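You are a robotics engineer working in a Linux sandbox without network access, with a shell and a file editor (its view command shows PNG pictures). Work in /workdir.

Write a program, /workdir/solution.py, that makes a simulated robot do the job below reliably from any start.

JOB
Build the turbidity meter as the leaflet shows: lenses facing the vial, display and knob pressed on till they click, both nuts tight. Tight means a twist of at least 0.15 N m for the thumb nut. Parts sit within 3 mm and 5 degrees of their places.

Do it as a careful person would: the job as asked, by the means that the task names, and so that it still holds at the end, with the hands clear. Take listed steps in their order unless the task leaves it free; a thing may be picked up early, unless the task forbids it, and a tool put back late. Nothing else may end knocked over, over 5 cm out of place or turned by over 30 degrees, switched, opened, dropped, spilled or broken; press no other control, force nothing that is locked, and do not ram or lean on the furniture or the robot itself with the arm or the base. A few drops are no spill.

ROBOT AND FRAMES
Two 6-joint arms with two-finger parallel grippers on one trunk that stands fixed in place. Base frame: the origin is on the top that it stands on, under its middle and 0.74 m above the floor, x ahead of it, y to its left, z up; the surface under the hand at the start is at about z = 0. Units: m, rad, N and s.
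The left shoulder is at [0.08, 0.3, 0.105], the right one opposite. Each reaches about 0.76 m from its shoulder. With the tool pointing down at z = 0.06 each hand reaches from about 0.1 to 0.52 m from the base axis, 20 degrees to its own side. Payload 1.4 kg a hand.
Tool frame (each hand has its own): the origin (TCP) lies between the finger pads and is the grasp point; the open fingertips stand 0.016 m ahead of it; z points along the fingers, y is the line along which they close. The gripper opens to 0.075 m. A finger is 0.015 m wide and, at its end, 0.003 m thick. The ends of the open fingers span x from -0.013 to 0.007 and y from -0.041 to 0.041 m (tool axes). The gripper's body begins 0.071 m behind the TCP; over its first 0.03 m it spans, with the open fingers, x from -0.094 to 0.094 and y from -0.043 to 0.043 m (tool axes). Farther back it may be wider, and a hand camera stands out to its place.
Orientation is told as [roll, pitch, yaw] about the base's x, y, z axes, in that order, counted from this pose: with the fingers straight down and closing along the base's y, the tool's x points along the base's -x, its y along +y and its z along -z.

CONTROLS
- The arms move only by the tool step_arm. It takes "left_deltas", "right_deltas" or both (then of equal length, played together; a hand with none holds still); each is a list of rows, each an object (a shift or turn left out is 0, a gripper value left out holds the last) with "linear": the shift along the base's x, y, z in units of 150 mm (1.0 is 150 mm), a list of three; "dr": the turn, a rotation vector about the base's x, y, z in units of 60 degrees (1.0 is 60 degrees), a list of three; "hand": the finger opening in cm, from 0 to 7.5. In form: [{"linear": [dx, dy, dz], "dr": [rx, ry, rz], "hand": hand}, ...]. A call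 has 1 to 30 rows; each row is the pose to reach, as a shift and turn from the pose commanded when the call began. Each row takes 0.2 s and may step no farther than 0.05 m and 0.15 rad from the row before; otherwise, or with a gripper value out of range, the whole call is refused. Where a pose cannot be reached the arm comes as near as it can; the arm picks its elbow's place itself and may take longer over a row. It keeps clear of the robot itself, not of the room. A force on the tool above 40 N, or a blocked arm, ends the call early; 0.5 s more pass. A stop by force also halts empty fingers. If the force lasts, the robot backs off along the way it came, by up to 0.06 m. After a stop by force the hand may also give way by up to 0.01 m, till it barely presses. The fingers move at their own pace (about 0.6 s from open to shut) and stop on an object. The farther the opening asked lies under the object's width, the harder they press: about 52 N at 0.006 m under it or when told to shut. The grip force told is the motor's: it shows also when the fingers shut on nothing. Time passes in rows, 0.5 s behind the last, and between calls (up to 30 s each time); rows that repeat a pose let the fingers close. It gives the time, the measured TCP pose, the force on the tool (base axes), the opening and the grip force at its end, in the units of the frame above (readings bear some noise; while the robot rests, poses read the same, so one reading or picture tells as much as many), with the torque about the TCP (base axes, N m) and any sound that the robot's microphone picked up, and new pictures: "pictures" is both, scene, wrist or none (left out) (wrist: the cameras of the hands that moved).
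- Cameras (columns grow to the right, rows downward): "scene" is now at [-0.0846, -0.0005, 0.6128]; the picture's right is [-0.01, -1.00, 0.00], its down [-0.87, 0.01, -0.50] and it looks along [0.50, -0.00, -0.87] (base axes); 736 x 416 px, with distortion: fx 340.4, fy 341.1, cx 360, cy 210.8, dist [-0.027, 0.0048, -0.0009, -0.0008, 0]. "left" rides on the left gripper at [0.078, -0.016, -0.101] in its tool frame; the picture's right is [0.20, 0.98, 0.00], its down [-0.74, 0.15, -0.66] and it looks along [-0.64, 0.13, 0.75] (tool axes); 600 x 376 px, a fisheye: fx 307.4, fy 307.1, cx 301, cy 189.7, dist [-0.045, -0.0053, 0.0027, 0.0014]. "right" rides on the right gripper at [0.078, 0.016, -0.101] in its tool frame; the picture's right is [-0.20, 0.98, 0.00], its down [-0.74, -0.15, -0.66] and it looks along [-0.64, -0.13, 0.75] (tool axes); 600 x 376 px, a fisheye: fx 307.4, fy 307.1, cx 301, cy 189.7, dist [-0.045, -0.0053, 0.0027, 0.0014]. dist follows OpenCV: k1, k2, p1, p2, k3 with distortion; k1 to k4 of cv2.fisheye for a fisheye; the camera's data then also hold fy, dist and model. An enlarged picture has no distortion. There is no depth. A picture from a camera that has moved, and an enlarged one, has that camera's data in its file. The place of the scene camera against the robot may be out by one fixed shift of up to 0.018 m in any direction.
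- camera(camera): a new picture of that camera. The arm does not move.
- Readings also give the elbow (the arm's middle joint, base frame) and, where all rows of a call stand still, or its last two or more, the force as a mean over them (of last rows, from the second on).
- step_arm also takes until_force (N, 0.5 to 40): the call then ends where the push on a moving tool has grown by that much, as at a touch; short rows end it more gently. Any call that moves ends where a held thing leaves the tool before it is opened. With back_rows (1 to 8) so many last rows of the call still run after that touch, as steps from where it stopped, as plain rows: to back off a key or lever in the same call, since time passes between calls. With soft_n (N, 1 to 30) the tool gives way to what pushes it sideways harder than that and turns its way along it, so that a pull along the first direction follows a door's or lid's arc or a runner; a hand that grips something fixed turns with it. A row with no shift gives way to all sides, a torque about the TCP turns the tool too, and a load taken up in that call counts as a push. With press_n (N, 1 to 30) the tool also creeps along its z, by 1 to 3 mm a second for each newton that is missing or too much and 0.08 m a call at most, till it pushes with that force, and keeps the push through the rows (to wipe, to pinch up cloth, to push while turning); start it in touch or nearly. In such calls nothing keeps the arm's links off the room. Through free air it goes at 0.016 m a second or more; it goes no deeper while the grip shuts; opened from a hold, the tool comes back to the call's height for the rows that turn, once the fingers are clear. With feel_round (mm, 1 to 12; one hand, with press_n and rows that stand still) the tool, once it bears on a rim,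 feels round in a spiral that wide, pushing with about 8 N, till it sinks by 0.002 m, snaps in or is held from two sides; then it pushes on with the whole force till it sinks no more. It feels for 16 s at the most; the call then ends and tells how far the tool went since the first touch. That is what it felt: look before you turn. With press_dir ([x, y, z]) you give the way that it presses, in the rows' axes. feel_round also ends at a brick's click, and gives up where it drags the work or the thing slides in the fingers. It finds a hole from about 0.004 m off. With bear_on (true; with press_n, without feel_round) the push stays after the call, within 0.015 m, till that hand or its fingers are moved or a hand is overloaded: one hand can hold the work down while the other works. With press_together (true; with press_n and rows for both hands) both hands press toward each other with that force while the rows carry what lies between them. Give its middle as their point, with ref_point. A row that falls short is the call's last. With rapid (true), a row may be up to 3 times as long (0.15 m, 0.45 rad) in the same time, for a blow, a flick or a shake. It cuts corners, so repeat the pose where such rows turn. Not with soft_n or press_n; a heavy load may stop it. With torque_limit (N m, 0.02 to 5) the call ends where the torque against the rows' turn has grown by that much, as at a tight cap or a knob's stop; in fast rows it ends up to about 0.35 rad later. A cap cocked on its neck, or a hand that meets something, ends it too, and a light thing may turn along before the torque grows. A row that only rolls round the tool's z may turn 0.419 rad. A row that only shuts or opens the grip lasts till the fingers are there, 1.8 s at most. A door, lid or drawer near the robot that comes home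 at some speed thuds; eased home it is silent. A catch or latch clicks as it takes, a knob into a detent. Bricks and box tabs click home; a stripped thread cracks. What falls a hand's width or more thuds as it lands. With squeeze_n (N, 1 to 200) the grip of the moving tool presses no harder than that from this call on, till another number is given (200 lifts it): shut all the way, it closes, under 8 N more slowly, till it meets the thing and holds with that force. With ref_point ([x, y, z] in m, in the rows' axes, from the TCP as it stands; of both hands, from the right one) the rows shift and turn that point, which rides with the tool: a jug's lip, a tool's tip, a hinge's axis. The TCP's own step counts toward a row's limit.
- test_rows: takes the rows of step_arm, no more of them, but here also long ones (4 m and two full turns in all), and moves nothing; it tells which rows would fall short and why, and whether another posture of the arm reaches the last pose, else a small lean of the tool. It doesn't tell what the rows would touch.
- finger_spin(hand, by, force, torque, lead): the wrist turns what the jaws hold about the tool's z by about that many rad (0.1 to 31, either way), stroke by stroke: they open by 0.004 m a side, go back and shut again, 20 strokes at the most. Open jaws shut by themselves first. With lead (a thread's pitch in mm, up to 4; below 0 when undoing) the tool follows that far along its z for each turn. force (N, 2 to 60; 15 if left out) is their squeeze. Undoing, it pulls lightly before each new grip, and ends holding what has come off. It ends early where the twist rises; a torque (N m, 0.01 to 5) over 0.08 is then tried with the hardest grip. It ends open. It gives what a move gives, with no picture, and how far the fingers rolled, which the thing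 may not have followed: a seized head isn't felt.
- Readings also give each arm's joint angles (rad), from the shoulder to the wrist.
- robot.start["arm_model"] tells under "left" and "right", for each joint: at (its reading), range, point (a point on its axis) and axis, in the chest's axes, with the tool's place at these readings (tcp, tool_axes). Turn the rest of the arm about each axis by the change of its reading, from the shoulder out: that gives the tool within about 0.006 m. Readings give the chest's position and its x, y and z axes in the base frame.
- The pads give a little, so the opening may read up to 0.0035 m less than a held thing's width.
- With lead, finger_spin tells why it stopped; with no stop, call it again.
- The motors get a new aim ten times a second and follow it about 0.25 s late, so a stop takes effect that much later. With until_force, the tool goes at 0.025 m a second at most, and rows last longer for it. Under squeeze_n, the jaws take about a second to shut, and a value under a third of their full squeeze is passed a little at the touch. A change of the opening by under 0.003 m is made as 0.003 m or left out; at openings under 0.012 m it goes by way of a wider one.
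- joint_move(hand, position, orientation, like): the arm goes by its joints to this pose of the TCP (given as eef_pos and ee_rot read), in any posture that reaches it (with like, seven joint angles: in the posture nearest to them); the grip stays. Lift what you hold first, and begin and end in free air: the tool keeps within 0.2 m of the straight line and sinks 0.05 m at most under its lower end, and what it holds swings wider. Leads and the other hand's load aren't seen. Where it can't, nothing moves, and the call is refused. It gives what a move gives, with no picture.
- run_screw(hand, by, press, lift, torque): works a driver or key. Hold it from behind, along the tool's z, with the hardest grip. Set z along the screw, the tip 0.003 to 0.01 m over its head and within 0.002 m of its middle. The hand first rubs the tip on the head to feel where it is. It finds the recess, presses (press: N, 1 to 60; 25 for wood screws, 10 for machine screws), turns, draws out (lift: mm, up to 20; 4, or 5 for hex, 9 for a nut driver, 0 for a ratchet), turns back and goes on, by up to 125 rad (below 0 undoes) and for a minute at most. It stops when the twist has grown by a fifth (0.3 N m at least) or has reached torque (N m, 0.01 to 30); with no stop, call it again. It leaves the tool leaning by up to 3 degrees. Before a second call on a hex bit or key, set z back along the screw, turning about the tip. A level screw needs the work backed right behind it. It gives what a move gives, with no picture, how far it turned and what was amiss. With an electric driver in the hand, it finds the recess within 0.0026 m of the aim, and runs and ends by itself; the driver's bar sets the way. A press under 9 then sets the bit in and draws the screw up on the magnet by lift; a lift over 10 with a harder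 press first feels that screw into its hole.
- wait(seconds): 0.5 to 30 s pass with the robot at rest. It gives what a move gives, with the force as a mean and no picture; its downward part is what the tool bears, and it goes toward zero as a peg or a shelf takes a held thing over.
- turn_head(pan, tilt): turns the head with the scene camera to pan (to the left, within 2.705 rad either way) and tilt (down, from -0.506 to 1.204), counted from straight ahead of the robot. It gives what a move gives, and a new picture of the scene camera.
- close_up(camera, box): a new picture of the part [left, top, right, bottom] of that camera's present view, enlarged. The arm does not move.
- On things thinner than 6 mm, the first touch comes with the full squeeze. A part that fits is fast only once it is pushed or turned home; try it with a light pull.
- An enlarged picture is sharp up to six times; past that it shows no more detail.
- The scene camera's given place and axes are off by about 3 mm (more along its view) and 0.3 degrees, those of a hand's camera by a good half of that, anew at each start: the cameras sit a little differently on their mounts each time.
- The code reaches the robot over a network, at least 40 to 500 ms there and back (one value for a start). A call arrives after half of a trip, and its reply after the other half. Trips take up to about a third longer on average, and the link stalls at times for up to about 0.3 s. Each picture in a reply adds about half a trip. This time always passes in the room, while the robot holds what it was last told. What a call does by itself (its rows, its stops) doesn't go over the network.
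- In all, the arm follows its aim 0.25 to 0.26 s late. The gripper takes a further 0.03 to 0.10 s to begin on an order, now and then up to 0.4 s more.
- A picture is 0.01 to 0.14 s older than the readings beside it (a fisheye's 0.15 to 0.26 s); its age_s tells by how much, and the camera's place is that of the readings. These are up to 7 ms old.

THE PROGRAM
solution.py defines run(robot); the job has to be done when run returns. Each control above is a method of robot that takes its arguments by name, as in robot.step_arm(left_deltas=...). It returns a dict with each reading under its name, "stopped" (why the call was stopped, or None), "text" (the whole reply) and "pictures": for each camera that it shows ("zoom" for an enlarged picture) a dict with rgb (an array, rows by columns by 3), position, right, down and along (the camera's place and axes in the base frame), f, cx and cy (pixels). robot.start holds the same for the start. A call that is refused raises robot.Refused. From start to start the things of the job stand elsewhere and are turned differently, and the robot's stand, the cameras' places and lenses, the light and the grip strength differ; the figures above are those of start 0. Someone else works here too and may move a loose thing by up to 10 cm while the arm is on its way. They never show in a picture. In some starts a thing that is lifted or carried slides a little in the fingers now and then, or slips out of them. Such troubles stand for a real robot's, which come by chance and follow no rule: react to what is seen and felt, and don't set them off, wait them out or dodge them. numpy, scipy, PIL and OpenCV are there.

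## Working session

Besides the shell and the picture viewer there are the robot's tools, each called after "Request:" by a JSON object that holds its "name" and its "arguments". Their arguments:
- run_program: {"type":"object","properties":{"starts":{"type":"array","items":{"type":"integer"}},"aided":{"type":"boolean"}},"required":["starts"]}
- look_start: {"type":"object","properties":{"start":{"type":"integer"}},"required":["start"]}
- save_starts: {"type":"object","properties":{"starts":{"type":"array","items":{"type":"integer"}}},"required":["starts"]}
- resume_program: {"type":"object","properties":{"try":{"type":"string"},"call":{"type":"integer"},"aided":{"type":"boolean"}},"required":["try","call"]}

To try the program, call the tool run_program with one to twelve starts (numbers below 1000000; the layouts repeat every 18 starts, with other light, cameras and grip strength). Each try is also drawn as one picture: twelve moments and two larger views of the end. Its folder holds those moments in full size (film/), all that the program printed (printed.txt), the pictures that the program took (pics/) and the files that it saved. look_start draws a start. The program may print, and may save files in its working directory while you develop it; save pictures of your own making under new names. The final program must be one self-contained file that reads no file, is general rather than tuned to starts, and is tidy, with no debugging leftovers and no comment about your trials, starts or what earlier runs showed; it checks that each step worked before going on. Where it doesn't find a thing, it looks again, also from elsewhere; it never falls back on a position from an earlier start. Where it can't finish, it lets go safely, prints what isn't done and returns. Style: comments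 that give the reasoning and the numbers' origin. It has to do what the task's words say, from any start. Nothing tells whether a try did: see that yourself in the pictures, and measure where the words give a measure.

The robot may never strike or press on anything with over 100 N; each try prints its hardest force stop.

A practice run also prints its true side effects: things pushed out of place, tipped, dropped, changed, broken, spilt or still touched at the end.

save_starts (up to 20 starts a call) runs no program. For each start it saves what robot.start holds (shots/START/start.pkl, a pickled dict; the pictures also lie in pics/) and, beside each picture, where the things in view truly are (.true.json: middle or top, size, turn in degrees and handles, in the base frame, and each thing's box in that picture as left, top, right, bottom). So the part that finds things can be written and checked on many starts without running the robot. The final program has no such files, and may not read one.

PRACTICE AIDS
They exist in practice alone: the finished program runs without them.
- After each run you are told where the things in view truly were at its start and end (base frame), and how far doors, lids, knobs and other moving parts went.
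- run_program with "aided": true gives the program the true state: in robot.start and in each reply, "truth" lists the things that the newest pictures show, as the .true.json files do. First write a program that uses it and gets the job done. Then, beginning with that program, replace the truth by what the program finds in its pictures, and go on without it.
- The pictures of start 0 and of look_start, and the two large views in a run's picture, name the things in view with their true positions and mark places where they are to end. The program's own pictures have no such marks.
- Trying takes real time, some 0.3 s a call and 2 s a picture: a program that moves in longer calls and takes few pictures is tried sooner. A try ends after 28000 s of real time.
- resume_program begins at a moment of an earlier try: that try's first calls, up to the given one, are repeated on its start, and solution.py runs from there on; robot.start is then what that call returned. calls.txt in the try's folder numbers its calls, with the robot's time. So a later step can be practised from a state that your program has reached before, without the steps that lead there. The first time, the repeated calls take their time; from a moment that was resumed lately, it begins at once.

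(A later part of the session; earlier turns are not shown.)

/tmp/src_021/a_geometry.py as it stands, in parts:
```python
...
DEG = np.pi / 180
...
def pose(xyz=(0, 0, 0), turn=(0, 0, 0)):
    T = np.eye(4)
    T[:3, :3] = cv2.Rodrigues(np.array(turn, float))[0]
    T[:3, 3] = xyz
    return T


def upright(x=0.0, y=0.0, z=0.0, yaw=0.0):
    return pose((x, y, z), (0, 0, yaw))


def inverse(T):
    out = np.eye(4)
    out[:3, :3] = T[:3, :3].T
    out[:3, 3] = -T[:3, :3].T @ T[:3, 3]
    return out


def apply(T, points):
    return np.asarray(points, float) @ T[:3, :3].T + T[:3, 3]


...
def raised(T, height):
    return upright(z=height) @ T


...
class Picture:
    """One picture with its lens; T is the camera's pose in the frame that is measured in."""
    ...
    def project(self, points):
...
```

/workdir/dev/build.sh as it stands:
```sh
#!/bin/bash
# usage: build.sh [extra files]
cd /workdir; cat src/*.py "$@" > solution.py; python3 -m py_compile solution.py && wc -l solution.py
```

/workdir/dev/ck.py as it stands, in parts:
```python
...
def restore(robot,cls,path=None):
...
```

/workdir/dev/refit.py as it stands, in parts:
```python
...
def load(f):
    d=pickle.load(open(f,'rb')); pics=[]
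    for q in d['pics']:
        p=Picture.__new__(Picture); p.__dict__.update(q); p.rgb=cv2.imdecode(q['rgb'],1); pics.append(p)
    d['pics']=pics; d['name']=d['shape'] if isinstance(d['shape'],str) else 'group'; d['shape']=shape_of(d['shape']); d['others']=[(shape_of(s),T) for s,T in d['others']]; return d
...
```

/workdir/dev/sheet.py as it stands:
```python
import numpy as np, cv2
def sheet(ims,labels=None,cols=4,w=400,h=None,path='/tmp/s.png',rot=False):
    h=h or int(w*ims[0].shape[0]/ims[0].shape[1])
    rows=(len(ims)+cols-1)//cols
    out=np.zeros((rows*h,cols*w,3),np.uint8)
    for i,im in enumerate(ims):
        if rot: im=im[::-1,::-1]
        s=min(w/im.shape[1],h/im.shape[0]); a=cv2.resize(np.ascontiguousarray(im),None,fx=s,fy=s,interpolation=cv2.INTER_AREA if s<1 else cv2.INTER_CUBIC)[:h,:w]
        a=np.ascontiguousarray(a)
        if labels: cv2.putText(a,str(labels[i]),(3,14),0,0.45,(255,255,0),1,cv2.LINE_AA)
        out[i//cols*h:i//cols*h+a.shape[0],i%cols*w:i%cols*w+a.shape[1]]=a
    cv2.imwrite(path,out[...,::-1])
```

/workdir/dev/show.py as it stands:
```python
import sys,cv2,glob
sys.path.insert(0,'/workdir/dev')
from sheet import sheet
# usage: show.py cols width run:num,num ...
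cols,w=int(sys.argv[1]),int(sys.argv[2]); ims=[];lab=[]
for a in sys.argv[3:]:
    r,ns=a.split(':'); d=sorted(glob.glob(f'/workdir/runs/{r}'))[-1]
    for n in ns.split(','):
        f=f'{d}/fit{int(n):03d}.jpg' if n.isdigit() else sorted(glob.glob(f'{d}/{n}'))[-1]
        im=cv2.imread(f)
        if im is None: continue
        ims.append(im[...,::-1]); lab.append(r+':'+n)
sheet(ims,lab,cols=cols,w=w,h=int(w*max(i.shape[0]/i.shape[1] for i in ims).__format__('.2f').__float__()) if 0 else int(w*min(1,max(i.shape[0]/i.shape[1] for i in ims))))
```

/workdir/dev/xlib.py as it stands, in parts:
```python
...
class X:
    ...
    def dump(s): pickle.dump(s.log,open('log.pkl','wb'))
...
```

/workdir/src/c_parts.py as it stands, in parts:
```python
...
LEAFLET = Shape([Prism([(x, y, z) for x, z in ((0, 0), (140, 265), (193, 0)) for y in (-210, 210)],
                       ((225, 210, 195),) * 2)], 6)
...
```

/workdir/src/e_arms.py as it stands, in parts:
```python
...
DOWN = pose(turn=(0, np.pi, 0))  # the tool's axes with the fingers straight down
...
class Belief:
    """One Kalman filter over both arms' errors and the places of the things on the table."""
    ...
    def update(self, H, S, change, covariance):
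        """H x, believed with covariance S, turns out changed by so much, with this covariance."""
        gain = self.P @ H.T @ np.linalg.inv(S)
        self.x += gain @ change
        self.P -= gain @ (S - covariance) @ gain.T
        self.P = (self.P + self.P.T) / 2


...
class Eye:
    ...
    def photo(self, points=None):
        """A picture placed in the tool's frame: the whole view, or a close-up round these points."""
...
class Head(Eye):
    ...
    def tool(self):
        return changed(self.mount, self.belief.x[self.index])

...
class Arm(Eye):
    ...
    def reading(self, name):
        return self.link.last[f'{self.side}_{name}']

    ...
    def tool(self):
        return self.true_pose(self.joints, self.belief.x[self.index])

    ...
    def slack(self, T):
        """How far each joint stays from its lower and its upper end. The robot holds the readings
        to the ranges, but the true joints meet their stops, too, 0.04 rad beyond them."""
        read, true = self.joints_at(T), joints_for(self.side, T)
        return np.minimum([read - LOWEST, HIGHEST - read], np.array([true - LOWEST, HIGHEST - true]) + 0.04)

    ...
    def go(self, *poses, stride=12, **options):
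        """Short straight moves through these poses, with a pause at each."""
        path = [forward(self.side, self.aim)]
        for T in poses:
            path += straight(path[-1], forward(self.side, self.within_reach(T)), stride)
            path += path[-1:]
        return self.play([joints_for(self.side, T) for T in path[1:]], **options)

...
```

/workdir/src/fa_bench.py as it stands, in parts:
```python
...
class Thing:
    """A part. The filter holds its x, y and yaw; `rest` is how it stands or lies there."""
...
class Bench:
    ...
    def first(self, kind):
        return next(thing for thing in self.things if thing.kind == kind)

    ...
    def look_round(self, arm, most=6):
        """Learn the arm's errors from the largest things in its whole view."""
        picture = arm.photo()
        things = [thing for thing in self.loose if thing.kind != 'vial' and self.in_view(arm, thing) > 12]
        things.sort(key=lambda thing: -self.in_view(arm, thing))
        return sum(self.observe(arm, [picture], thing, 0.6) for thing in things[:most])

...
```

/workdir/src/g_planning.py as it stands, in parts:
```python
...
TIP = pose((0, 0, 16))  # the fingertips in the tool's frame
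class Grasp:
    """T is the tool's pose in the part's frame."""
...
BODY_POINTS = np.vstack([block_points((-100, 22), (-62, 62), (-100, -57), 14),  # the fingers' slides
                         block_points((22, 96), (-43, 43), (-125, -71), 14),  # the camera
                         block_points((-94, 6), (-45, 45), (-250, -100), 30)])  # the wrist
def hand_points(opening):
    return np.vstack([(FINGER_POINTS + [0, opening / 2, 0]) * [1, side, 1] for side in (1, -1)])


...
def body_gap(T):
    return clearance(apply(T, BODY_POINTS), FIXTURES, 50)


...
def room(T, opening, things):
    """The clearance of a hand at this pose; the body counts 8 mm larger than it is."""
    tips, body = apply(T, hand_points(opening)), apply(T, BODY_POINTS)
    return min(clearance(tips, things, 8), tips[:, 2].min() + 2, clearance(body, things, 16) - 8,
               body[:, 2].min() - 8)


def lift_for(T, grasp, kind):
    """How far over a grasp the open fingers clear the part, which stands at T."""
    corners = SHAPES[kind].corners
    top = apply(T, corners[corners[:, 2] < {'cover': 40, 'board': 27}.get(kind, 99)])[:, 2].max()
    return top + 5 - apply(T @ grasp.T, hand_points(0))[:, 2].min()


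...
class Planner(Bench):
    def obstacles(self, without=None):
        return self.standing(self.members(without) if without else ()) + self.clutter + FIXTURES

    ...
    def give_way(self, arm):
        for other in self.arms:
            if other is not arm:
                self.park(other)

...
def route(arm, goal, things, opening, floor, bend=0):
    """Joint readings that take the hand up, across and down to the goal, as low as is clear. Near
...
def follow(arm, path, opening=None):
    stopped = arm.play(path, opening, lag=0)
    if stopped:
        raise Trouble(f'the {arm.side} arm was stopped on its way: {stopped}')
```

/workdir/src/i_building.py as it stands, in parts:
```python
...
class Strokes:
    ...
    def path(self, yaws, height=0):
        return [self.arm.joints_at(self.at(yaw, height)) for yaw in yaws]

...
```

View /workdir/runs/023_start4/film.png

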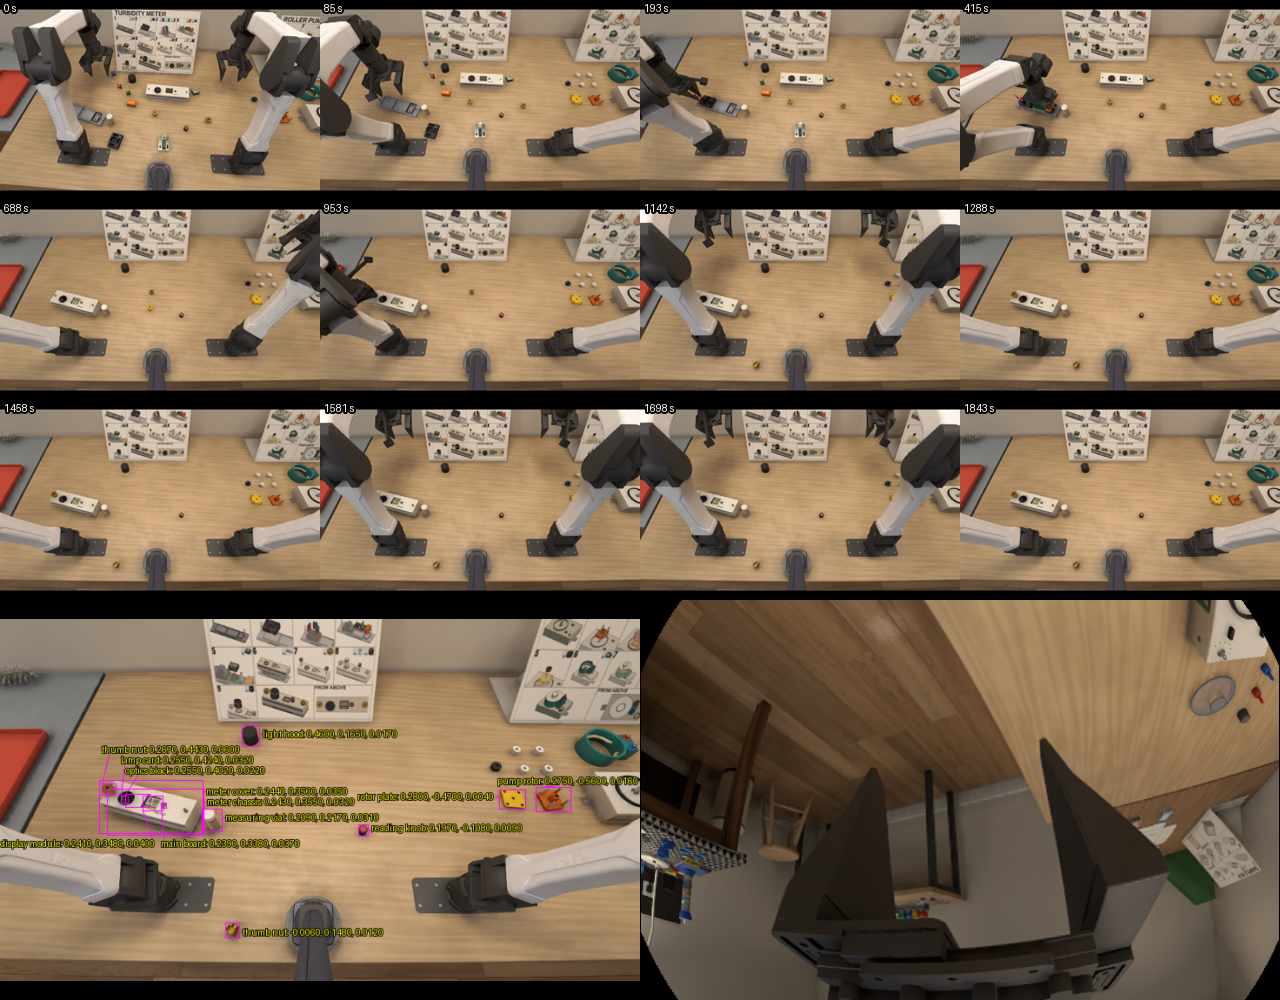

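```bash
cd /workdir; f=runs/023_start4/log.txt; sed -n 630,650p $f | cut -c1-200; sed -n 826,878p $f | grep -vE "fit[0-9]+ (group|cover|hood|vial|knob)" | cut -c1-170
```

```text
#443 t=610 step l n=2 [265.3  28.3  42. ] F [ 0.5 -0.4 -0.4] Tz 0.06 w 36.4 0.1  
#444 t=611 step l n=2 [263.4  30.8  40.9] F [-0.3  0.5 -0.1] Tz 0.02 w 36.4 0.0  
#445 t=612 step l n=2 [264.9  29.8  40.7] F [-0.1  0.  -0.7] Tz 0.0 w 36.4 0.0  
   fit271 nut q=0.74 n=124 d [-0.41  0.12 -0.41  0.02 -0.02  0.03] sd [0.34 0.09 0.56 0.24 0.25 3.03] 0.0s
#447 t=613 step l n=4 [265.8  27.2  28.1] F [ 0.  -0.7  1.1] Tz 0.0 w 36.4 0.0  
#448 t=614 step l n=2 [263.4  30.6  24.1] F [-0.6  0.1 -0.4] Tz 0.03 w 36.4 0.0  
#449 t=615 step l n=1 [263.   30.4  23.9] F [-0.7  0.8  0.4] Tz -0.03 w 22.7 59.6 {'squeeze_n': 200} 
#450 t=616 step l n=2 [263.1  31.4  28.5] F [-0.3 -0.2 -0.3] Tz 0.02 w 22.7 59.8  
   fit272 nut q=0.65 n=98 d [ 0.33  0.02  0.11 -0.04 -0.08  0.  ] sd [0.29 0.12 0.39 0.41 0.57 0.7 ] 0.0s
   fit273 nut q=0.65 n=99 d [ 0.45 -0.   -0.04 -0.07 -0.08  0.  ] sd [0.64 0.17 0.84 0.51 0.88 1.  ] 0.3s
#452 t=619 step l n=26 [300.2  77.1 101.4] F [ 0.8 -1.7  1.1] Tz -0.03 w 0.0 42.8  stopped in row 7 (left hand): the held thing left the tool; the commanded pose is now the measured one
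      TEXT stopped in row 7 (left hand): the held thing left the tool; the commanded pose is now the measured one
      KEYS {'stopped in row 7 (left hand)': 'the held thing left the tool; the commanded pose is now the measured one'}
TROUBLE the left arm was stopped on its way: stopped in row 7 (left hand): the held thing left the tool; the commanded pose is now the measured one
#453 t=620 step l n=1 [299.8  77.2 101.3] F [-0.9  0.8 -0.5] Tz 0.02 w 8.0 0.0  
#454 t=622 step l n=5 [299.7  77.6 130.7] F [ 0.   0.9 -0.4] Tz 0.0 w 8.0 0.0  
#455 t=629 step l n=30 [234.2 633.1 218. ] F [-1.7 -2.5 -2.3] Tz 0.03 w 8.0 0.0  
#456 t=632 step l n=11 [-29.  684.8 220.2] F [ 0.3 -0.4 -0.3] Tz -0.01 w 8.0 0.1  
   TEST right 30 right hand would fall short: row 30 (row 30: the arm would meet the robot's body; short by 0.018 m and 0.0 rad; no clear posture reaches the last pose from here; it does with the tool
===== nut right width 24 pitch 0 cost 4.0 spot
#486 t=661 step r n=30 [ 270.3 -237.   210.3] F [ 1.9 -1.1  0.9] Tz 0.02 w 36.0 0.0  
===== nut left width 24 pitch 0 cost 0.0 
#637 t=990 step l n=30 [444.7 267.3 213.9] F [-1.5  0.7 -1.7] Tz 0.03 w 37.1 0.0  
#638 t=994 step l n=18 [314.5  19.4  64.6] F [-0.8 -0.4  1. ] Tz 0.08 w 37.1 0.1  
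   fit305 nut q=0.71 n=122 d [7.83 2.24 1.9  0.03 0.05 5.68] sd [0.4  0.14 0.84 0.28 0.29 4.26] 0.1s
#640 t=996 step l n=3 [321.9  24.1  46.5] F [-0.1 -0.4  0.6] Tz 0.02 w 37.1 0.0  
#641 t=997 step l n=2 [321.   23.6  47.8] F [0.1 0.1 0. ] Tz 0.05 w 37.1 0.1  
#642 t=998 step l n=2 [321.2  21.3  45. ] F [-0.9  1.4 -1.2] Tz -0.01 w 37.1 0.0  
#643 t=999 step l n=2 [321.5  21.9  43.5] F [-0.2  0.1  0.2] Tz 0.0 w 37.1 0.0  
#644 t=1000 step l n=2 [321.4  23.   41.9] F [0.5 0.8 0.4] Tz 0.04 w 37.1 0.0  
   fit307 nut q=0.59 n=125 d [ 1.09  0.57  0.97  0.04 -0.01  6.5 ] sd [0.47 0.12 0.75 0.27 0.27 2.27] 0.0s
#646 t=1002 step l n=2 [322.3  21.3  39.6] F [ 1.2 -1.1 -0.5] Tz -0.02 w 37.1 0.0  
#647 t=1003 step l n=2 [321.8  23.1  40.3] F [-0.3 -0.7  0.3] Tz 0.03 w 37.1 0.0  
#648 t=1004 step l n=2 [321.3  23.4  40.6] F [-0.1  0.  -0.2] Tz 0.03 w 37.1 0.1  
   fit308 nut q=0.61 n=123 d [ 0.01  0.5   1.88 -0.02 -0.11 -1.41] sd [0.38 0.11 0.63 0.28 0.29 2.24] 0.1s
#650 t=1005 step l n=2 [322.2  22.8  41.5] F [-1.7  1.6 -0.6] Tz -0.03 w 37.1 0.0  
#651 t=1006 step l n=2 [323.3  21.4  43. ] F [-1.1  1.1 -0.4] Tz 0.01 w 37.1 0.1  
#652 t=1007 step l n=2 [322.2  21.3  41.7] F [ 0.8 -0.1 -0.5] Tz -0.01 w 37.1 0.1  
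   fit309 nut q=0.61 n=123 d [-1.18  0.49  0.82 -0.03 -0.1  -0.73] sd [0.36 0.1  0.59 0.27 0.29 2.22] 0.0s
#654 t=1009 step l n=4 [320.3  21.6  22.8] F [ 0.8 -0.3  0.9] Tz -0.04 w 37.1 0.0  
#655 t=1010 step l n=1 [321.   20.4  22.1] F [ 0.2 -0.3  1.6] Tz 0.01 w 22.7 59.9 {'squeeze_n': 200} 
#656 t=1011 step l n=2 [318.9  23.4  25.6] F [ 1.   0.3 -0.1] Tz -0.02 w 22.7 60.2  
   fit310 nut q=0.30 n=101 d [ 0.03 -0.36  0.67 -0.26 -0.25 -0.  ] sd [0.3  0.13 0.39 0.44 0.68 0.7 ] 0.0s
   fit311 nut q=0.37 n=98 d [-3.77  0.13  5.61 -0.15 -2.73 -0.08] sd [0.73 0.18 0.9  0.58 1.51 1.  ] 0.2s
   fit312 nut q=0.34 n=98 d [-0.3  -0.77  0.43 -0.13 -0.05  0.  ] sd [0.3  0.14 0.39 0.44 0.66 0.7 ] 0.0s
   fit313 nut q=0.40 n=97 d [-3.75  0.22  5.8  -0.19 -1.96  0.01] sd [0.78 0.17 0.9  0.58 1.8  1.  ] 0.3s
#660 t=1019 step l n=30 [257.2 242.9 103.5] F [ 1.6 -1.5 -0.3] Tz -0.03 w 22.4 59.9  
#661 t=1022 step l n=9 [221.5 268.8 103.1] F [ 1.   0.4 -0.8] Tz -0.05 w 22.4 59.5  
   fit315 pin q=0.61 n=73 d [ 1.47 -1.15  0.25 -0.    0.01 -0.  ] sd [0.28 0.07 0.29 0.1  0.1  0.5 ] 0.0s
   fit316 nut q=0.53 n=97 d [ 0.43  0.11 -0.26 -0.24 -0.07 -0.02] sd [0.29 0.12 0.39 0.44 0.66 0.7 ] 0.0s
   fit317 nut q=0.46 n=90 d [ -0.84  -0.3   -5.52  -0.43 -20.1   -0.39] sd [0.59 0.17 0.9  0.6  0.95 0.95] 0.3s
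#664 t=1024 step l n=2 [216.8 269.3 100.6] F [ 1.3 -0.2  0.2] Tz -0.01 w 22.4 60.3  
   fit319 pin q=0.73 n=39 d [ 0.43 -0.12  0.01  0.01  0.    0.  ] sd [0.35 0.07 0.29 0.1  0.1  0.5 ] 0.0s
   fit320 nut q=0.53 n=97 d [ 0.24  0.   -0.23 -0.27  0.33 -0.02] sd [0.29 0.12 0.39 0.44 0.66 0.7 ] 0.0s
   fit321 nut q=0.52 n=98 d [ 1.26 -0.1  -1.57 -0.52  0.94 -0.03] sd [0.67 0.17 0.86 0.57 1.28 1.  ] 0.3s
#667 t=1027 step l n=9 [211.6 271.3  82.8] F [-0.1 -0.6 -0.3] Tz 0.01 w 22.4 60.1  
  DIP [-0.75 -4.99  4.89  0.19  0.12  0.41] aim [ 0. -5.  0.] gate 13 beyond 0.2 F [-0.1, -0.6, -0.3]
#668 t=1030 step l n=12 [216.  267.7  83. ] F [0.7 0.1 2. ] Tz 0.0 w 22.4 60.0  
  DIP [ 1.57  0.01  5.22  0.04  0.09 -0.15] aim [ 0.75 -0.01 -0.41] gate 13 beyond 0.7 F [0.7, 0.1, 2.0]
#669 t=1031 step l n=2 [216.3 268.   82.8] F [ 0.9 -0.7  3.9] Tz -0.03 w 22.4 60.0  
#670 t=1033 step l n=1 [215.9 267.6  83. ] F [0.9 0.1 0.1] Tz 0.04 w 29.4 0.1  
#671 t=1034 step l n=3 [216.9 267.5  98.1] F [ 0.  -0.7 -0.4] Tz 0.0 w 29.4 0.0  
   fit323 nut q=0.03 n=113 d [-0.3   2.61 -5.91  2.49  0.28  0.07] sd [0.78 0.56 1.42 1.69 1.87 2.  ] 0.1s
   SEATED nut [-2.74  0.03  5.86  0.14 -2.51  0.  ] 0.03
TROUBLE the nut is not seen in its seat
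#674 t=1036 step l n=5 [218.6 267.6 129.6] F [-0.3 -0.5 -0.3] Tz -0.02 w 29.4 0.1  
#675 t=1043 step l n=30 [ 49.  667.7 219.5] F [0.  1.3 0.9] Tz 0.04 w 29.4 0.1  
#676 t=1045 step l n=4 [-29.8 682.3 221. ] F [ 0.8 -1.7 -0.9] Tz -0.02 w 29.4 0.1  
LEAFLET 0.99 [526.87  50.61   0.  ]
   fit324 nut q=0.00 n=0 d [0. 0. 0. 0. 0. 0.] sd [25.06 25.02  0.6   0.14  0.14  5.01] 0.0s
```

```bash
cd /workdir; cat > dev/offline.py <<'E'
"""Offline planning from a checkpoint or from the true layout; the robot's own margin is not known here."""
from dv import *
def say(*a): pass
class FakeLink:
    clicked=False
    def __init__(s,start):
        s.robot=s; s.start=s.last=pickle.load(open(f'/workdir/shots/{start%18}/start.pkl','rb'))
    def call(s,name,**k):
        assert name=='test_rows',name
        return {'text':''}
Planner.give_way=lambda s,a:None
def from_ck(path,cls=Job):
    d=pickle.load(open(path,'rb')); start=int(path.split('_start')[1].split('/')[0])
    b=cls.__new__(cls); b.link=FakeLink(start); b.belief=Belief(); b.belief.x,b.belief.P=d['x'],d['P']; b.things=[]; b.clutter=[(LEAFLET,T) for T in d['clutter']]
    def eye(cls,v):
        a=cls.__new__(cls); a.__dict__.update(v); a.link,a.belief=b.link,b.belief; a.held=a.grasp=None
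        a.lens=Picture.__new__(Picture); a.lens.__dict__.update(v['lens']); return a
    b.arms=[eye(Arm,v) for v in d['arms']]; b.head=eye(Head,d['head'])
    for kind,index,rest,seat,lost in d['things']:
        t=Thing(Belief(),kind,None); t.belief,t.index,t.rest,t.seat,t.lost=b.belief,index,rest,seat,lost; b.things.append(t)
    b.chassis=b.things[0]; b.done=[b.things[i] for i in d['done']]
    for t in b.things: t.chassis=b.chassis
    return b
E
cd dev; python3 - <<'E'
from offline import *
b=from_ck('/workdir/runs/023_start10/ck11.pkl'); t=b.first('knob'); print(t.T[:3,3],[ (b.belief.x[a.index][:6]/DEG).round(1) for a in b.arms])
things=b.obstacles(t)+[(t.shape,t.T)]
rows=[]
for arm in b.arms:
    for yaw in range(0,360,20):
        for pitch in (0,-10,10,-20,20,-28,28,-36,36,-44,44):
            g=Grasp(upright(0,0,4+4*abs(np.sin(pitch*DEG)),yaw*DEG)@pose(turn=(0,pitch*DEG,0))@DOWN@inverse(TIP),19,0,pitch)
            T=t.T@g.T; sl=np.min([arm.slack(raised(T,h)) for h in (0,lift_for(t.T,g,'knob'))],0); r=room(T,g.opening,things)
            if sl.min()>-0.1 and r>-4: rows.append((arm.side,yaw,pitch,round(sl.min(),2),np.unravel_index(sl.argmin(),sl.shape),round(r,1),round(body_gap(T))))
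for r in rows: print(*[tuple(map(int,x)) if isinstance(x,tuple) else x for x in r],end=' | ')
E
grep -c TEST /workdir/runs/023_start10/log.txt; grep TEST /workdir/runs/023_start10/log.txt | tail -2 | cut -c1-250
```

```text
[ 125.8  -256.99    0.  ] [array([-0.7, -0.3, -0.1,  4.1,  2.4, -3.7]), array([-0.1, -0. , -0. ,  3.7,  0.6,  0.9])]
left 40 36 -0.07 (1, 5) -1.4 10 | right 20 36 0.25 (1, 3) -1.4 8 | right 40 36 0.25 (1, 3) -1.4 10 | 2
   TEST left 30 left hand would fall short: row 30 (row 30: the arm would meet the robot's body; short by 0.009 m and 0.0 rad; no clear posture reaches the last pose from here; it does with the tool turned by [-0.506
   TEST right 30 right hand would fall short: row 29, 30 (row 29: the arm would meet the robot's body; short by 0.015 m and 0.0 rad; no clear posture reaches the last pose from here; it does with the tool turned by [-
```

```bash
cd /workdir/dev; python3 - <<'E'
from offline import *
b=from_ck('/workdir/runs/023_start10/ck11.pkl'); t=b.first('knob')
things=b.obstacles(t)+[(t.shape,t.T)]
for arm in b.arms:
    print(arm.side)
    for yaw in range(0,360,30):
        out=[]
        for pitch in (-36,-28,-20,-10,0,10,20,28,36):
            g=Grasp(upright(0,0,4+4*abs(np.sin(pitch*DEG)),yaw*DEG)@pose(turn=(0,pitch*DEG,0))@DOWN@inverse(TIP),19,0,pitch)
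            T=t.T@g.T; sl=np.min([arm.slack(raised(T,h)) for h in (0,lift_for(t.T,g,'knob'))],0); r=room(T,g.opening,things); i,j=np.unravel_index(sl.argmin(),sl.shape)
            out.append(f"{sl.min():5.2f}{'lh'[i]}{j}/{r:2.0f}/{body_gap(T):2.0f}")
        print(f'{yaw:3d}',' '.join(out))
E
python3 show.py 1 1100 "023_start10:film/*11*" 2>&1 | tail -1; ls ../runs/023_start10/film | head -20
```

```text
left
  0 -0.22l2/-8/ 0 -0.22l2/-8/ 0 -0.22l2/-8/ 0 -0.22l2/-8/ 0 -0.22l2/-8/ 0 -0.22l2/-8/ 0 -0.22l2/-8/ 0 -0.22l2/-8/ 0 -0.24h3/-8/ 0
 30 -0.41h3/-8/ 0 -0.33h3/-8/ 0 -0.26h3/-8/ 0 -0.22l2/-8/ 0 -0.22l2/-8/ 0 -0.22l2/-8/ 0 -0.22l2/-8/ 0 -0.02l2/-8/ 0  0.15h5/-1/10
 60 -0.74h5/-8/ 0 -0.68h5/-8/ 0 -0.63h5/-8/ 0 -0.58h5/-8/ 0 -0.54h5/-8/ 0 -0.51h5/-8/ 0 -0.49h5/-8/ 0 -0.50h5/-8/ 0 -0.51h5/-8/ 2
 90 -1.13h5/-8/ 0 -1.12h5/-8/ 0 -1.11h5/-8/ 0 -1.11h5/-8/ 0 -1.10h5/-8/ 0 -1.10h5/-8/ 0 -1.10h5/-8/ 0 -1.10h5/-8/ 0 -1.11h5/-8/ 0
120 -0.81l5/-8/ 0 -0.77l5/-8/ 0 -0.73l5/-8/ 0 -0.69l5/-8/ 0 -0.66l5/-8/ 0 -0.64l5/-8/ 0 -0.64l5/-8/ 0 -0.64l5/-8/ 0 -0.66l5/-8/ 0
150 -0.51h3/-8/ 0 -0.41h3/-8/ 0 -0.32h3/-8/ 0 -0.22h3/-8/ 0 -0.22l2/-8/ 0 -0.22l2/-8/ 0 -0.03l5/-8/ 0 -0.02l5/-8/ 0 -0.02l5/-8/ 0
180 -0.26h3/-8/ 0 -0.22l2/-8/ 0 -0.22l2/-8/ 0 -0.22l2/-8/ 0 -0.22l2/-8/ 0 -0.22l2/-8/ 0 -0.22l2/-8/ 0 -0.22l2/-8/ 0 -0.22l2/-8/ 0
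210 -0.22l2/-8/ 0 -0.22l2/-8/ 0 -0.22l2/-8/ 0 -0.22l2/-8/ 0 -0.22l2/-8/ 0 -0.22l2/-8/ 0 -0.23h3/-8/ 0 -0.29h3/-8/ 0 -0.37h3/-8/ 0
240  0.62l2/-8/ 0  0.24l2/-8/ 0 -0.22l2/-8/ 0 -0.22l2/-8/ 0 -0.22l2/-8/ 0 -0.21l2/-8/ 0 -0.32h3/-8/ 0 -0.42h3/-8/ 0 -0.51h3/-8/ 0
270  0.81l2/-8/ 0  0.48l2/-8/ 0 -0.22l2/-8/ 0 -0.22l2/-8/ 0 -0.22l2/-8/ 0 -0.23h3/-8/ 0 -0.36h3/-8/ 0 -0.46h3/-8/ 0 -0.56h3/-8/ 0
300  0.72l2/-8/ 0  0.39l2/-8/ 0 -0.22l2/-8/ 0 -0.22l2/-8/ 0 -0.22l2/-8/ 0 -0.22h3/-8/ 0 -0.35h3/-8/ 0 -0.45h3/-8/ 0 -0.55h3/-8/ 0
330  0.27l2/-8/ 0 -0.22l2/-8/ 0 -0.22l2/-8/ 0 -0.22l2/-8/ 0 -0.22l2/-8/ 0 -0.22l2/-8/ 0 -0.28h3/-8/ 0 -0.36h3/-8/ 0 -0.45h3/-8/ 0
right
  0 -0.21l1/-8/ 0 -0.33l1/-8/ 0 -0.32l1/-8/ 0 -0.14l1/-8/ 0  0.04h2/-8/ 0  0.10h2/-8/ 0  0.16h2/-8/ 0  0.22h2/-8/ 0  0.27h3/-8/ 0
 30 -0.77l1/-8/ 0 -0.62l1/-8/ 0 -0.42l1/-8/ 0 -0.14l1/-8/ 0  0.05h2/-8/ 0  0.12h2/-8/ 0  0.19h2/-8/ 0  0.26h2/-8/ 0  0.25h3/-1/10
 60 -0.30l1/-8/ 0 -0.51l1/-8/ 0 -0.39l1/-8/ 0 -0.14l1/-8/ 0  0.05h2/-8/ 0  0.11h2/-8/ 0  0.19h2/-8/ 0  0.25h2/-8/ 0  0.26h3/-8/ 2
 90 -0.15h5/-8/ 0 -0.21l1/-8/ 0 -0.26l1/-8/ 0 -0.14l1/-8/ 0  0.03h2/-8/ 0  0.08h2/-8/ 0  0.14h2/-8/ 0  0.19h2/-8/ 0  0.25h2/-8/ 0
120 -0.40h5/-8/ 0 -0.10h5/-8/ 0 -0.11l1/-8/ 0 -0.14l1/-8/ 0 -0.03l1/-8/ 0  0.03h2/-8/ 0  0.07h2/-8/ 0  0.11h2/-8/ 0  0.15h2/-8/ 0
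150 -0.64h5/-8/ 0 -0.46h5/-8/ 0 -0.24h5/-8/ 0 -0.14l1/-8/ 0 -0.15l1/-8/ 0 -0.03h2/-8/ 0 -0.02h2/-8/ 0 -0.00h2/-8/ 0  0.03h2/-8/ 0
180 -0.86h5/-8/ 0 -0.78h5/-8/ 0 -0.66h5/-8/ 0 -0.44h5/-8/ 0 -0.29l1/-8/ 0 -0.23l1/-8/ 0 -0.10h2/-8/ 0 -0.11h0/-8/ 0 -0.20h0/-8/ 0
210 -1.08h5/-8/ 0 -1.07h5/-8/ 0 -1.06h5/-8/ 0 -1.04h5/-8/ 0 -0.97h5/-8/ 0 -0.57l1/-8/ 0 -0.40l0/-8/ 0 -0.31l0/-8/ 0 -0.26l0/-8/ 0
240 -1.01l5/-8/ 0 -0.96l5/-8/ 0 -0.89l5/-8/ 0 -0.73l5/-8/ 0 -0.36l1/-8/ 0 -0.36l1/-8/ 0 -0.13h2/-8/ 0 -0.14h2/-8/ 0 -0.14h2/-8/ 0
270 -0.80l5/-8/ 0 -0.68l5/-8/ 0 -0.50l5/-8/ 0 -0.13l1/-8/ 0 -0.23l1/-8/ 0 -0.13l1/-8/ 0 -0.07h2/-8/ 0 -0.07h2/-8/ 0 -0.05h2/-8/ 0
300 -0.57l5/-8/ 0 -0.36l5/-8/ 0 -0.05l5/-8/ 0 -0.14l1/-8/ 0 -0.09l1/-8/ 0 -0.01h2/-8/ 0  0.01h2/-8/ 0  0.04h2/-8/ 0  0.07h2/-8/ 0
330 -0.33l5/-8/ 0 -0.07l1/-8/ 0 -0.17l1/-8/ 0 -0.14l1/-8/ 0  0.01l1/-8/ 0  0.05h2/-8/ 0  0.10h2/-8/ 0  0.14h2/-8/ 0  0.19h2/-8/ 0
00_0s.png
01_74s.png
02_133s.png
03_239s.png
04_457s.png
05_636s.png
06_796s.png
07_1092s.png
08_1370s.png
09_1379s.png
10_1382s.png
11_1386s.png
```

```bash
cd /workdir; echo /workdir/runs/023_start10/ck11.pkl > dev/resume.txt; grep -n "CHECKPOINT 11" runs/023_start10/log.txt; cat > dev/e9.py <<'E'
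def run(robot):
    job,first=restore(robot,Job)
    arm=job.arms[0]; job.give_way(arm); shots=[]
    def snap(name):
        pic=job.head.photo(apply(inverse(job.head.tool)@arm.tool,np.vstack([BODY_POINTS[BODY_POINTS[:,2]>-170],hand_points(40)])))
        pickle.dump(dict(pic={**pic.__dict__,'pyramid':{}},tool=inverse(job.head.tool)@arm.tool,opening=arm.opening),open(f'hand_{name}.pkl','wb'))
    # side and front views, held high under the head camera
    for name,turn in (('side',pose(turn=(-1.1,0,0))),('side2',pose(turn=(1.1,0,0))),('front',pose(turn=(0,-1.0,0))),('yaw',upright(yaw=-1.57)@pose(turn=(1.1,0,0)))):
        T=pose((290,200,200))@turn@DOWN
        say(name,arm.slack(T).min())
        try:
            follow(arm,route(arm,T,job.obstacles(),40,200),40); snap(name)
        except Trouble as t: say(t)
    for yaw,pitches in ((90,(30,38,44,50,56)),(90,(-30,-38,-44,-50,-56))):
        for p in pitches:
            T=upright(340,300,0,yaw*DEG)@pose(turn=(0,p*DEG,0))@DOWN@inverse(TIP)
            say('PITCH',p,'slack',arm.slack(raised(T,20)).min().round(2))
            if arm.slack(raised(T,20)).min()<0: continue
            follow(arm,route(arm,raised(T,55),[],40,0),40); job.look_round(arm)
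            arm.lag=np.zeros(6)
            for h in range(44,-14,-4):
                arm.go(raised(T,h),bearing=True)
                if arm.reading('wrist_force')[2]>6: break
            tip=(arm.tool@TIP); say('  CONTACT tip z',tip[2,3].round(1),'true pitch',np.degrees(np.arccos(-tip[2,2])).round(1),'x axis z',tip[2,0].round(2),arm.reading('wrist_force'),arm.reading('ft_torque'))
            if abs(p)==44: snap(f'p{p}')
            arm.go(raised(T,55))
E
dev/build.sh dev/tail.py dev/ck.py dev/e9.py
```

```text
935:CHECKPOINT 11 call 803
2181 solution.py
```

Request:
{"name": "resume_program", "arguments": {"try": "023_start10", "call": 803}}

```text
start 10: the program ran to its end; ended at 1490 s after 107 calls; force stops 0; side effects: none; picture: runs/024_start10/film.png
truly, at the start (base frame, m): meter chassis middle [0.169, -0.074, 0.032], turned 3.0 degrees; optics block middle [0.117, 0.032, 0.01], turned 27.0 degrees; lamp card middle [0.233, 0.156, 0.017], turned -53.0 degrees; beam sensor card middle [0.335, 0.15, 0.017], turned -73.0 degrees; scatter sensor card middle [0.206, 0.213, 0.017], turned -89.0 degrees; main board middle [0.312, -0.214, 0.025], turned -29.0 degrees; battery pack middle [0.266, 0.21, 0.011], turned 102.0 degrees; meter cover middle [0.358, -0.02, 0.023], turned -99.0 degrees; measuring vial middle [0.412, 0.137, 0.031], turned 51.0 degrees; light hood middle [0.267, 0.102, 0.017], turned 115.0 degrees; display module middle [0.274, -0.289, 0.007], turned 154.0 degrees; thumb nut middle [0.211, -0.287, 0.009], turned 168.0 degrees; thumb nut middle [0.204, -0.368, 0.009], turned 52.0 degrees; reading knob middle [0.127, -0.257, 0.009], turned 72.0 degrees; knurled rotor nut middle [0.32, -0.505, 0.007], turned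 90.0 degrees; meter leaflet middle [0.572, -0.084, 0.133], turned -91.0 degrees
truly, at the end (base frame, m): meter chassis middle [0.171, -0.075, 0.032], turned 3.0 degrees; main board middle [0.188, -0.073, 0.037], turned 3.0 degrees; meter cover middle [0.171, -0.074, 0.035], turned 3.0 degrees; measuring vial middle [0.124, -0.083, 0.046], turned -101.0 degrees; light hood middle [0.267, 0.102, 0.017], turned 115.0 degrees; display module middle [0.178, -0.074, 0.04], turned 4.0 degrees; thumb nut middle [0.08, -0.08, 0.06], turned 95.0 degrees; thumb nut middle [0.262, -0.069, 0.06], turned 38.0 degrees; reading knob middle [0.127, -0.257, 0.009], turned 72.0 degrees; pump rotor middle [0.225, -0.61, 0.016], turned -84.0 degrees; rotor plate middle [0.23, -0.52, 0.004], turned -95.0 degrees; nylon roller middle [0.31, -0.63, 0.009], turned -90.0 degrees; nylon roller middle [0.31, -0.57, 0.009], turned -90.0 degrees; knurled rotor nut middle [0.32, -0.505, 0.007], turned 90.0 degrees; meter leaflet middle [0.572, -0.084, 0.133], turned -91.0 degrees; nylon roller middle [0.37, -0.63, 0.009], turned -90.0 degrees
```

```bash
cd /workdir; grep -vE "^#|fit[0-9]" runs/024_start10/log.txt | cut -c1-200; cd dev; python3 - <<'E'
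from offline import *
ims=[];lab=[]
for f in sorted(glob.glob('/workdir/runs/024_start10/hand_*.pkl')):
    d=pickle.load(open(f,'rb')); p=Picture.__new__(Picture); p.__dict__.update(d['pic']); im=(255*(p.rgb/255.)**0.6).astype(np.uint8)
    for P,c in ((BODY_POINTS,(255,0,0)),(hand_points(d['opening']),(0,255,0))):
        for u in p.project(apply(d['tool'],P)): cv2.circle(im,tuple((u*16).astype(int)),12,c,-1,cv2.LINE_AA,4)
    ims.append(im); lab.append(f.split('/')[-1])
sheet(ims,lab,cols=3,w=600,h=520)
E
```

```text
side -0.07130420935185167
      TEXT left hand out of reach, approached as far as the arm can: row 26 (row 26: joint 4, 6 at its end (1 is at the shoulder); short by 0.003 m and 0.105 rad)
      KEYS {'left hand out of reach, approached as far as the arm can': 'row 26 (row 26: joint 4, 6 at its end (1 is at the shoulder); short by 0.003 m and 0.105 rad)'}
the left arm was stopped on its way: out of reach
side2 -0.732617963049411
      TEXT left hand out of reach, approached as far as the arm can: row 1 (row 1: joint 6 at its end (1 is at the shoulder); short by 0.003 m and 0.07 rad)
the left arm was stopped on its way: out of reach
front 0.010969897313057864
      TEXT left hand out of reach, approached as far as the arm can: row 1 (row 1: joint 6 at its end (1 is at the shoulder); short by 0.003 m and 0.07 rad)
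the left arm was stopped on its way: out of reach
yaw 0.07144746960383319
      TEXT left hand out of reach, approached as far as the arm can: row 2 (row 2: joint 6 at its end (1 is at the shoulder); short by 0.003 m and 0.07 rad)
the left arm was stopped on its way: out of reach
PITCH 30 slack 0.49
  CONTACT tip z 4.0 true pitch 29.6 x axis z 0.49 [-1.4, 2.3, 6.5] [0.11, 0.2, -0.1]
PITCH 38 slack 0.43
  CONTACT tip z 5.4 true pitch 38.0 x axis z 0.62 [-0.7, 3.4, 6.9] [0.06, 0.18, -0.13]
PITCH 44 slack 0.38
  CONTACT tip z 15.1 true pitch 43.2 x axis z 0.68 [1.1, 0.3, 7.6] [0.77, 0.22, -0.1]
PITCH 50 slack 0.32
  CONTACT tip z 26.6 true pitch 48.8 x axis z 0.75 [0.3, -0.4, 7.0] [0.72, 0.2, -0.09]
PITCH 56 slack 0.25
  CONTACT tip z 39.2 true pitch 55.2 x axis z 0.82 [-0.6, 1.1, 6.6] [0.63, 0.16, -0.1]
PITCH -30 slack 0.16
  CONTACT tip z 2.6 true pitch 30.2 x axis z -0.5 [-0.1, -0.9, 8.2] [-0.01, 0.22, 0.03]
PITCH -38 slack 0.04
  CONTACT tip z 3.9 true pitch 38.3 x axis z -0.62 [0.8, -1.7, 6.2] [-0.05, 0.19, 0.06]
PITCH -44 slack -0.07
PITCH -50 slack -0.18
PITCH -56 slack -0.31
```

View /tmp/s.png

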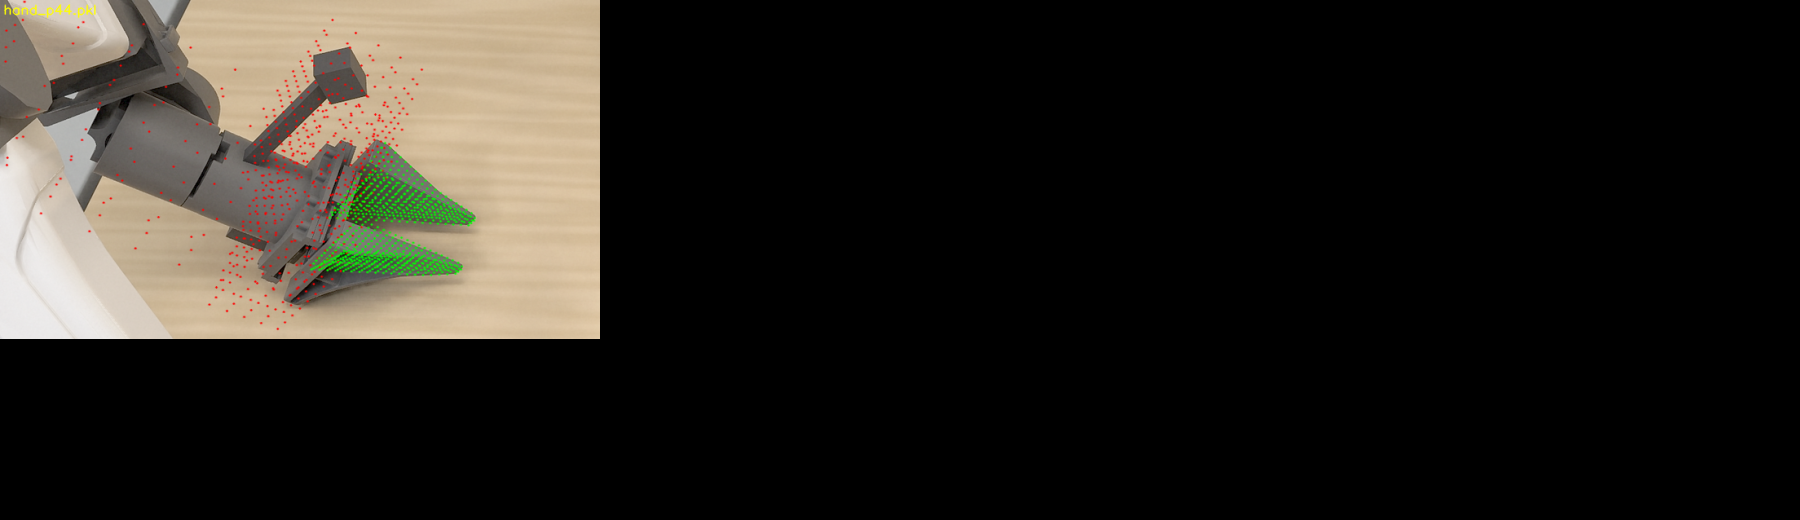

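```bash
cd /workdir; f=runs/023_start10/log.txt; head -432 $f | grep -nE "cover|=====" | cut -c1-90 | tail -12; echo; f=runs/021_start1/log.txt; n=$(grep -n TROUBLE $f | head -1 | cut -d: -f1); head -$((n+8)) $f | grep -nE " nut |=====" | cut -c1-90 | tail -12; echo; for f in runs/023_start3/log.txt runs/023_start9/log.txt; do grep -B9 "TROUBLE" $f | cut -c1-120; done
```

```text
294:   fit122 cover q=0.31 n=260 d [ 0.12  0.97 -0.58 -0.06 -0.08 -0.07] sd [0.9  0.53 0.5
334:===== board right width 14 pitch 0 cost 1.7 
370:===== display right width 30 pitch 0 cost 0.7 
416:===== cover left width 60 pitch 0 cost 0.3 
419:   fit170 cover q=0.18 n=260 d [-3.25  6.4  -0.48 -0.08 -0.04  4.25] sd [0.47 0.27 0.7
422:   fit172 cover q=0.16 n=247 d [-5.38  3.95 -0.26 -0.02  0.11  3.08] sd [0.42 0.22 0.5
423:   fit173 cover q=0.15 n=240 d [ 2.81  5.29 -0.05 -0.    0.01 -4.3 ] sd [0.48 0.23 0.5
424:   WAYS cover 0.16 0.15
425:TROUBLE the cover is not where it was
430:   fit174 cover q=0.90 n=260 d [ 0.21  1.55  0.32 -0.03 -0.11 -1.99] sd [0.41 0.13 0.5
431:   fit175 cover q=0.67 n=260 d [ 0.33  1.51  0.3  -0.02 -0.09 -1.99] sd [0.41 0.14 0.5
432:   WAYS cover 0.9 0.67

482:   SEATED nut [-0.07  0.28  0.28  0.44 -0.39 -0.01] 0.74
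580:   fit198 nut q=0.69 n=122 d [-0.33  0.07 -3.75  0.57  0.45  0.01] sd [0.51 0.2  0.87 
581:   SEATED nut [-0.3   0.21  3.75  0.08 -0.72 -0.01] 0.69
582:   TRUTH nut [0.259, 0.07, 0.06] in chassis [-90.7   0.1  60. ] foot 51.0 yaw 120.0 ti
583:   TRUTH nut [0.36, -0.182, 0.009] in chassis [-160.2  262.5    9. ] foot 0.0 yaw -76.
587:===== nut right width 24 pitch 10 cost 4.6 
590:   fit199 nut q=0.02 n=121 d [ 0.1   0.89  0.02 -0.02  0.01 -0.  ] sd [0.98 0.89 1.01 
595:   fit201 nut q=0.00 n=122 d [-0.32 -0.53 -0.13  0.01 -0.   -0.01] sd [1.59 1.17 0.9  
596:TROUBLE the nut is not where it was
601:   fit202 nut q=0.80 n=112 d [ 0.31  0.03  0.05  0.01 -0.   -0.02] sd [0.43 0.22 0.68 
602:  CONFIRM nut [ 274.55 -193.75] 0 0.95 0.8 
603:===== nut right width 24 pitch 10 cost 4.6 

#608 t=1069 step l n=1 [377.5 127.   61.6] F [ 0.6 -1.2  1.7] Tz 0.0 w 24.1 27.0 {'squeeze_n': 30} 
#609 t=1070 step l n=2 [377.2 126.9  68.8] F [ 0.7 -1.1 -0.1] Tz -0.01 w 24.1 26.8  
   fit227 vial q=0.81 n=221 d [-0.52 -1.04 -0.89  1.35 -0.58  0.03] sd [0.23 0.08 0.36 0.1  0.15 0.7 ] 0.0s
   fit228 vial q=0.85 n=215 d [ 0.09 -1.17 -2.11  1.29 -0.74  0.04] sd [0.34 0.09 0.56 0.1  0.15 1.  ] 0.1s
#611 t=1074 step l n=14 [175.4 -24.9 138. ] F [ 0.9 -1.2  0.4] Tz -0.01 w 24.1 27.5  
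   fit229 group q=0.76 n=195 d [ 0.64  2.03 -0.66  0.25  0.03  0.89] sd [0.22 0.2  0.38 0.16 0.16 0.09] 0.3s
   fit230 block q=0.00 n=0 d [0. 0. 0. 0. 0. 0.] sd [0.6 0.6 0.3 0.1 0.1 0.5] 0.0s
   fit231 vial q=0.84 n=212 d [ 0.45 -0.32 -0.72  0.12 -0.04  0.  ] sd [0.22 0.08 0.35 0.09 0.14 0.7 ] 0.0s
   fit232 vial q=0.85 n=210 d [ 1.21 -0.52 -2.12  0.15 -0.19  0.  ] sd [0.33 0.09 0.56 0.09 0.15 1.  ] 0.2s
TROUBLE the vial has slid too far in the fingers
#173 t=256 step r n=4 [ 413.3 -308.4   25.8] F [-0.2  0.4 -0.4] Tz 0.0 w 54.0 0.0  
#174 t=257 step r n=1 [ 413.3 -307.4   25.3] F [-2.   0.4  1.4] Tz -0.01 w 40.9 54.2 {'squeeze_n': 200} 
#175 t=258 step r n=2 [ 413.1 -308.    31.4] F [ 0.2 -0.1 -0.1] Tz 0.03 w 40.9 54.3  
   fit114 battery q=0.68 n=134 d [-0.38 -0.21 -0.03 -0.11  0.64 -0.1 ] sd [0.24 0.12 0.35 0.31 0.44 0.28] 0.0s
   fit115 battery q=0.68 n=132 d [-0.47 -0.24  0.24 -0.12  1.03 -0.11] sd [0.38 0.14 0.58 0.34 0.54 0.3 ] 0.1s
#178 t=264 step r n=23 [92.6 78.7 66.9] F [-0.2  1.3 -1. ] Tz 0.01 w 40.9 53.6  
   fit116 group q=0.56 n=387 d [ 1.98 -0.47 -3.6  -0.12  0.39 -0.1 ] sd [0.29 0.09 0.27 0.11 0.11 0.06] 0.3s
   fit117 battery q=0.78 n=120 d [-0.21 -0.01 -0.21  0.41 -0.94  0.49] sd [0.24 0.11 0.35 0.29 0.42 0.26] 0.0s
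   fit118 battery q=0.80 n=123 d [-0.13 -0.   -0.54  0.48 -1.57  0.51] sd [0.37 0.13 0.57 0.32 0.5  0.28] 0.1s
TROUBLE the battery has slid too far in the fingers
```

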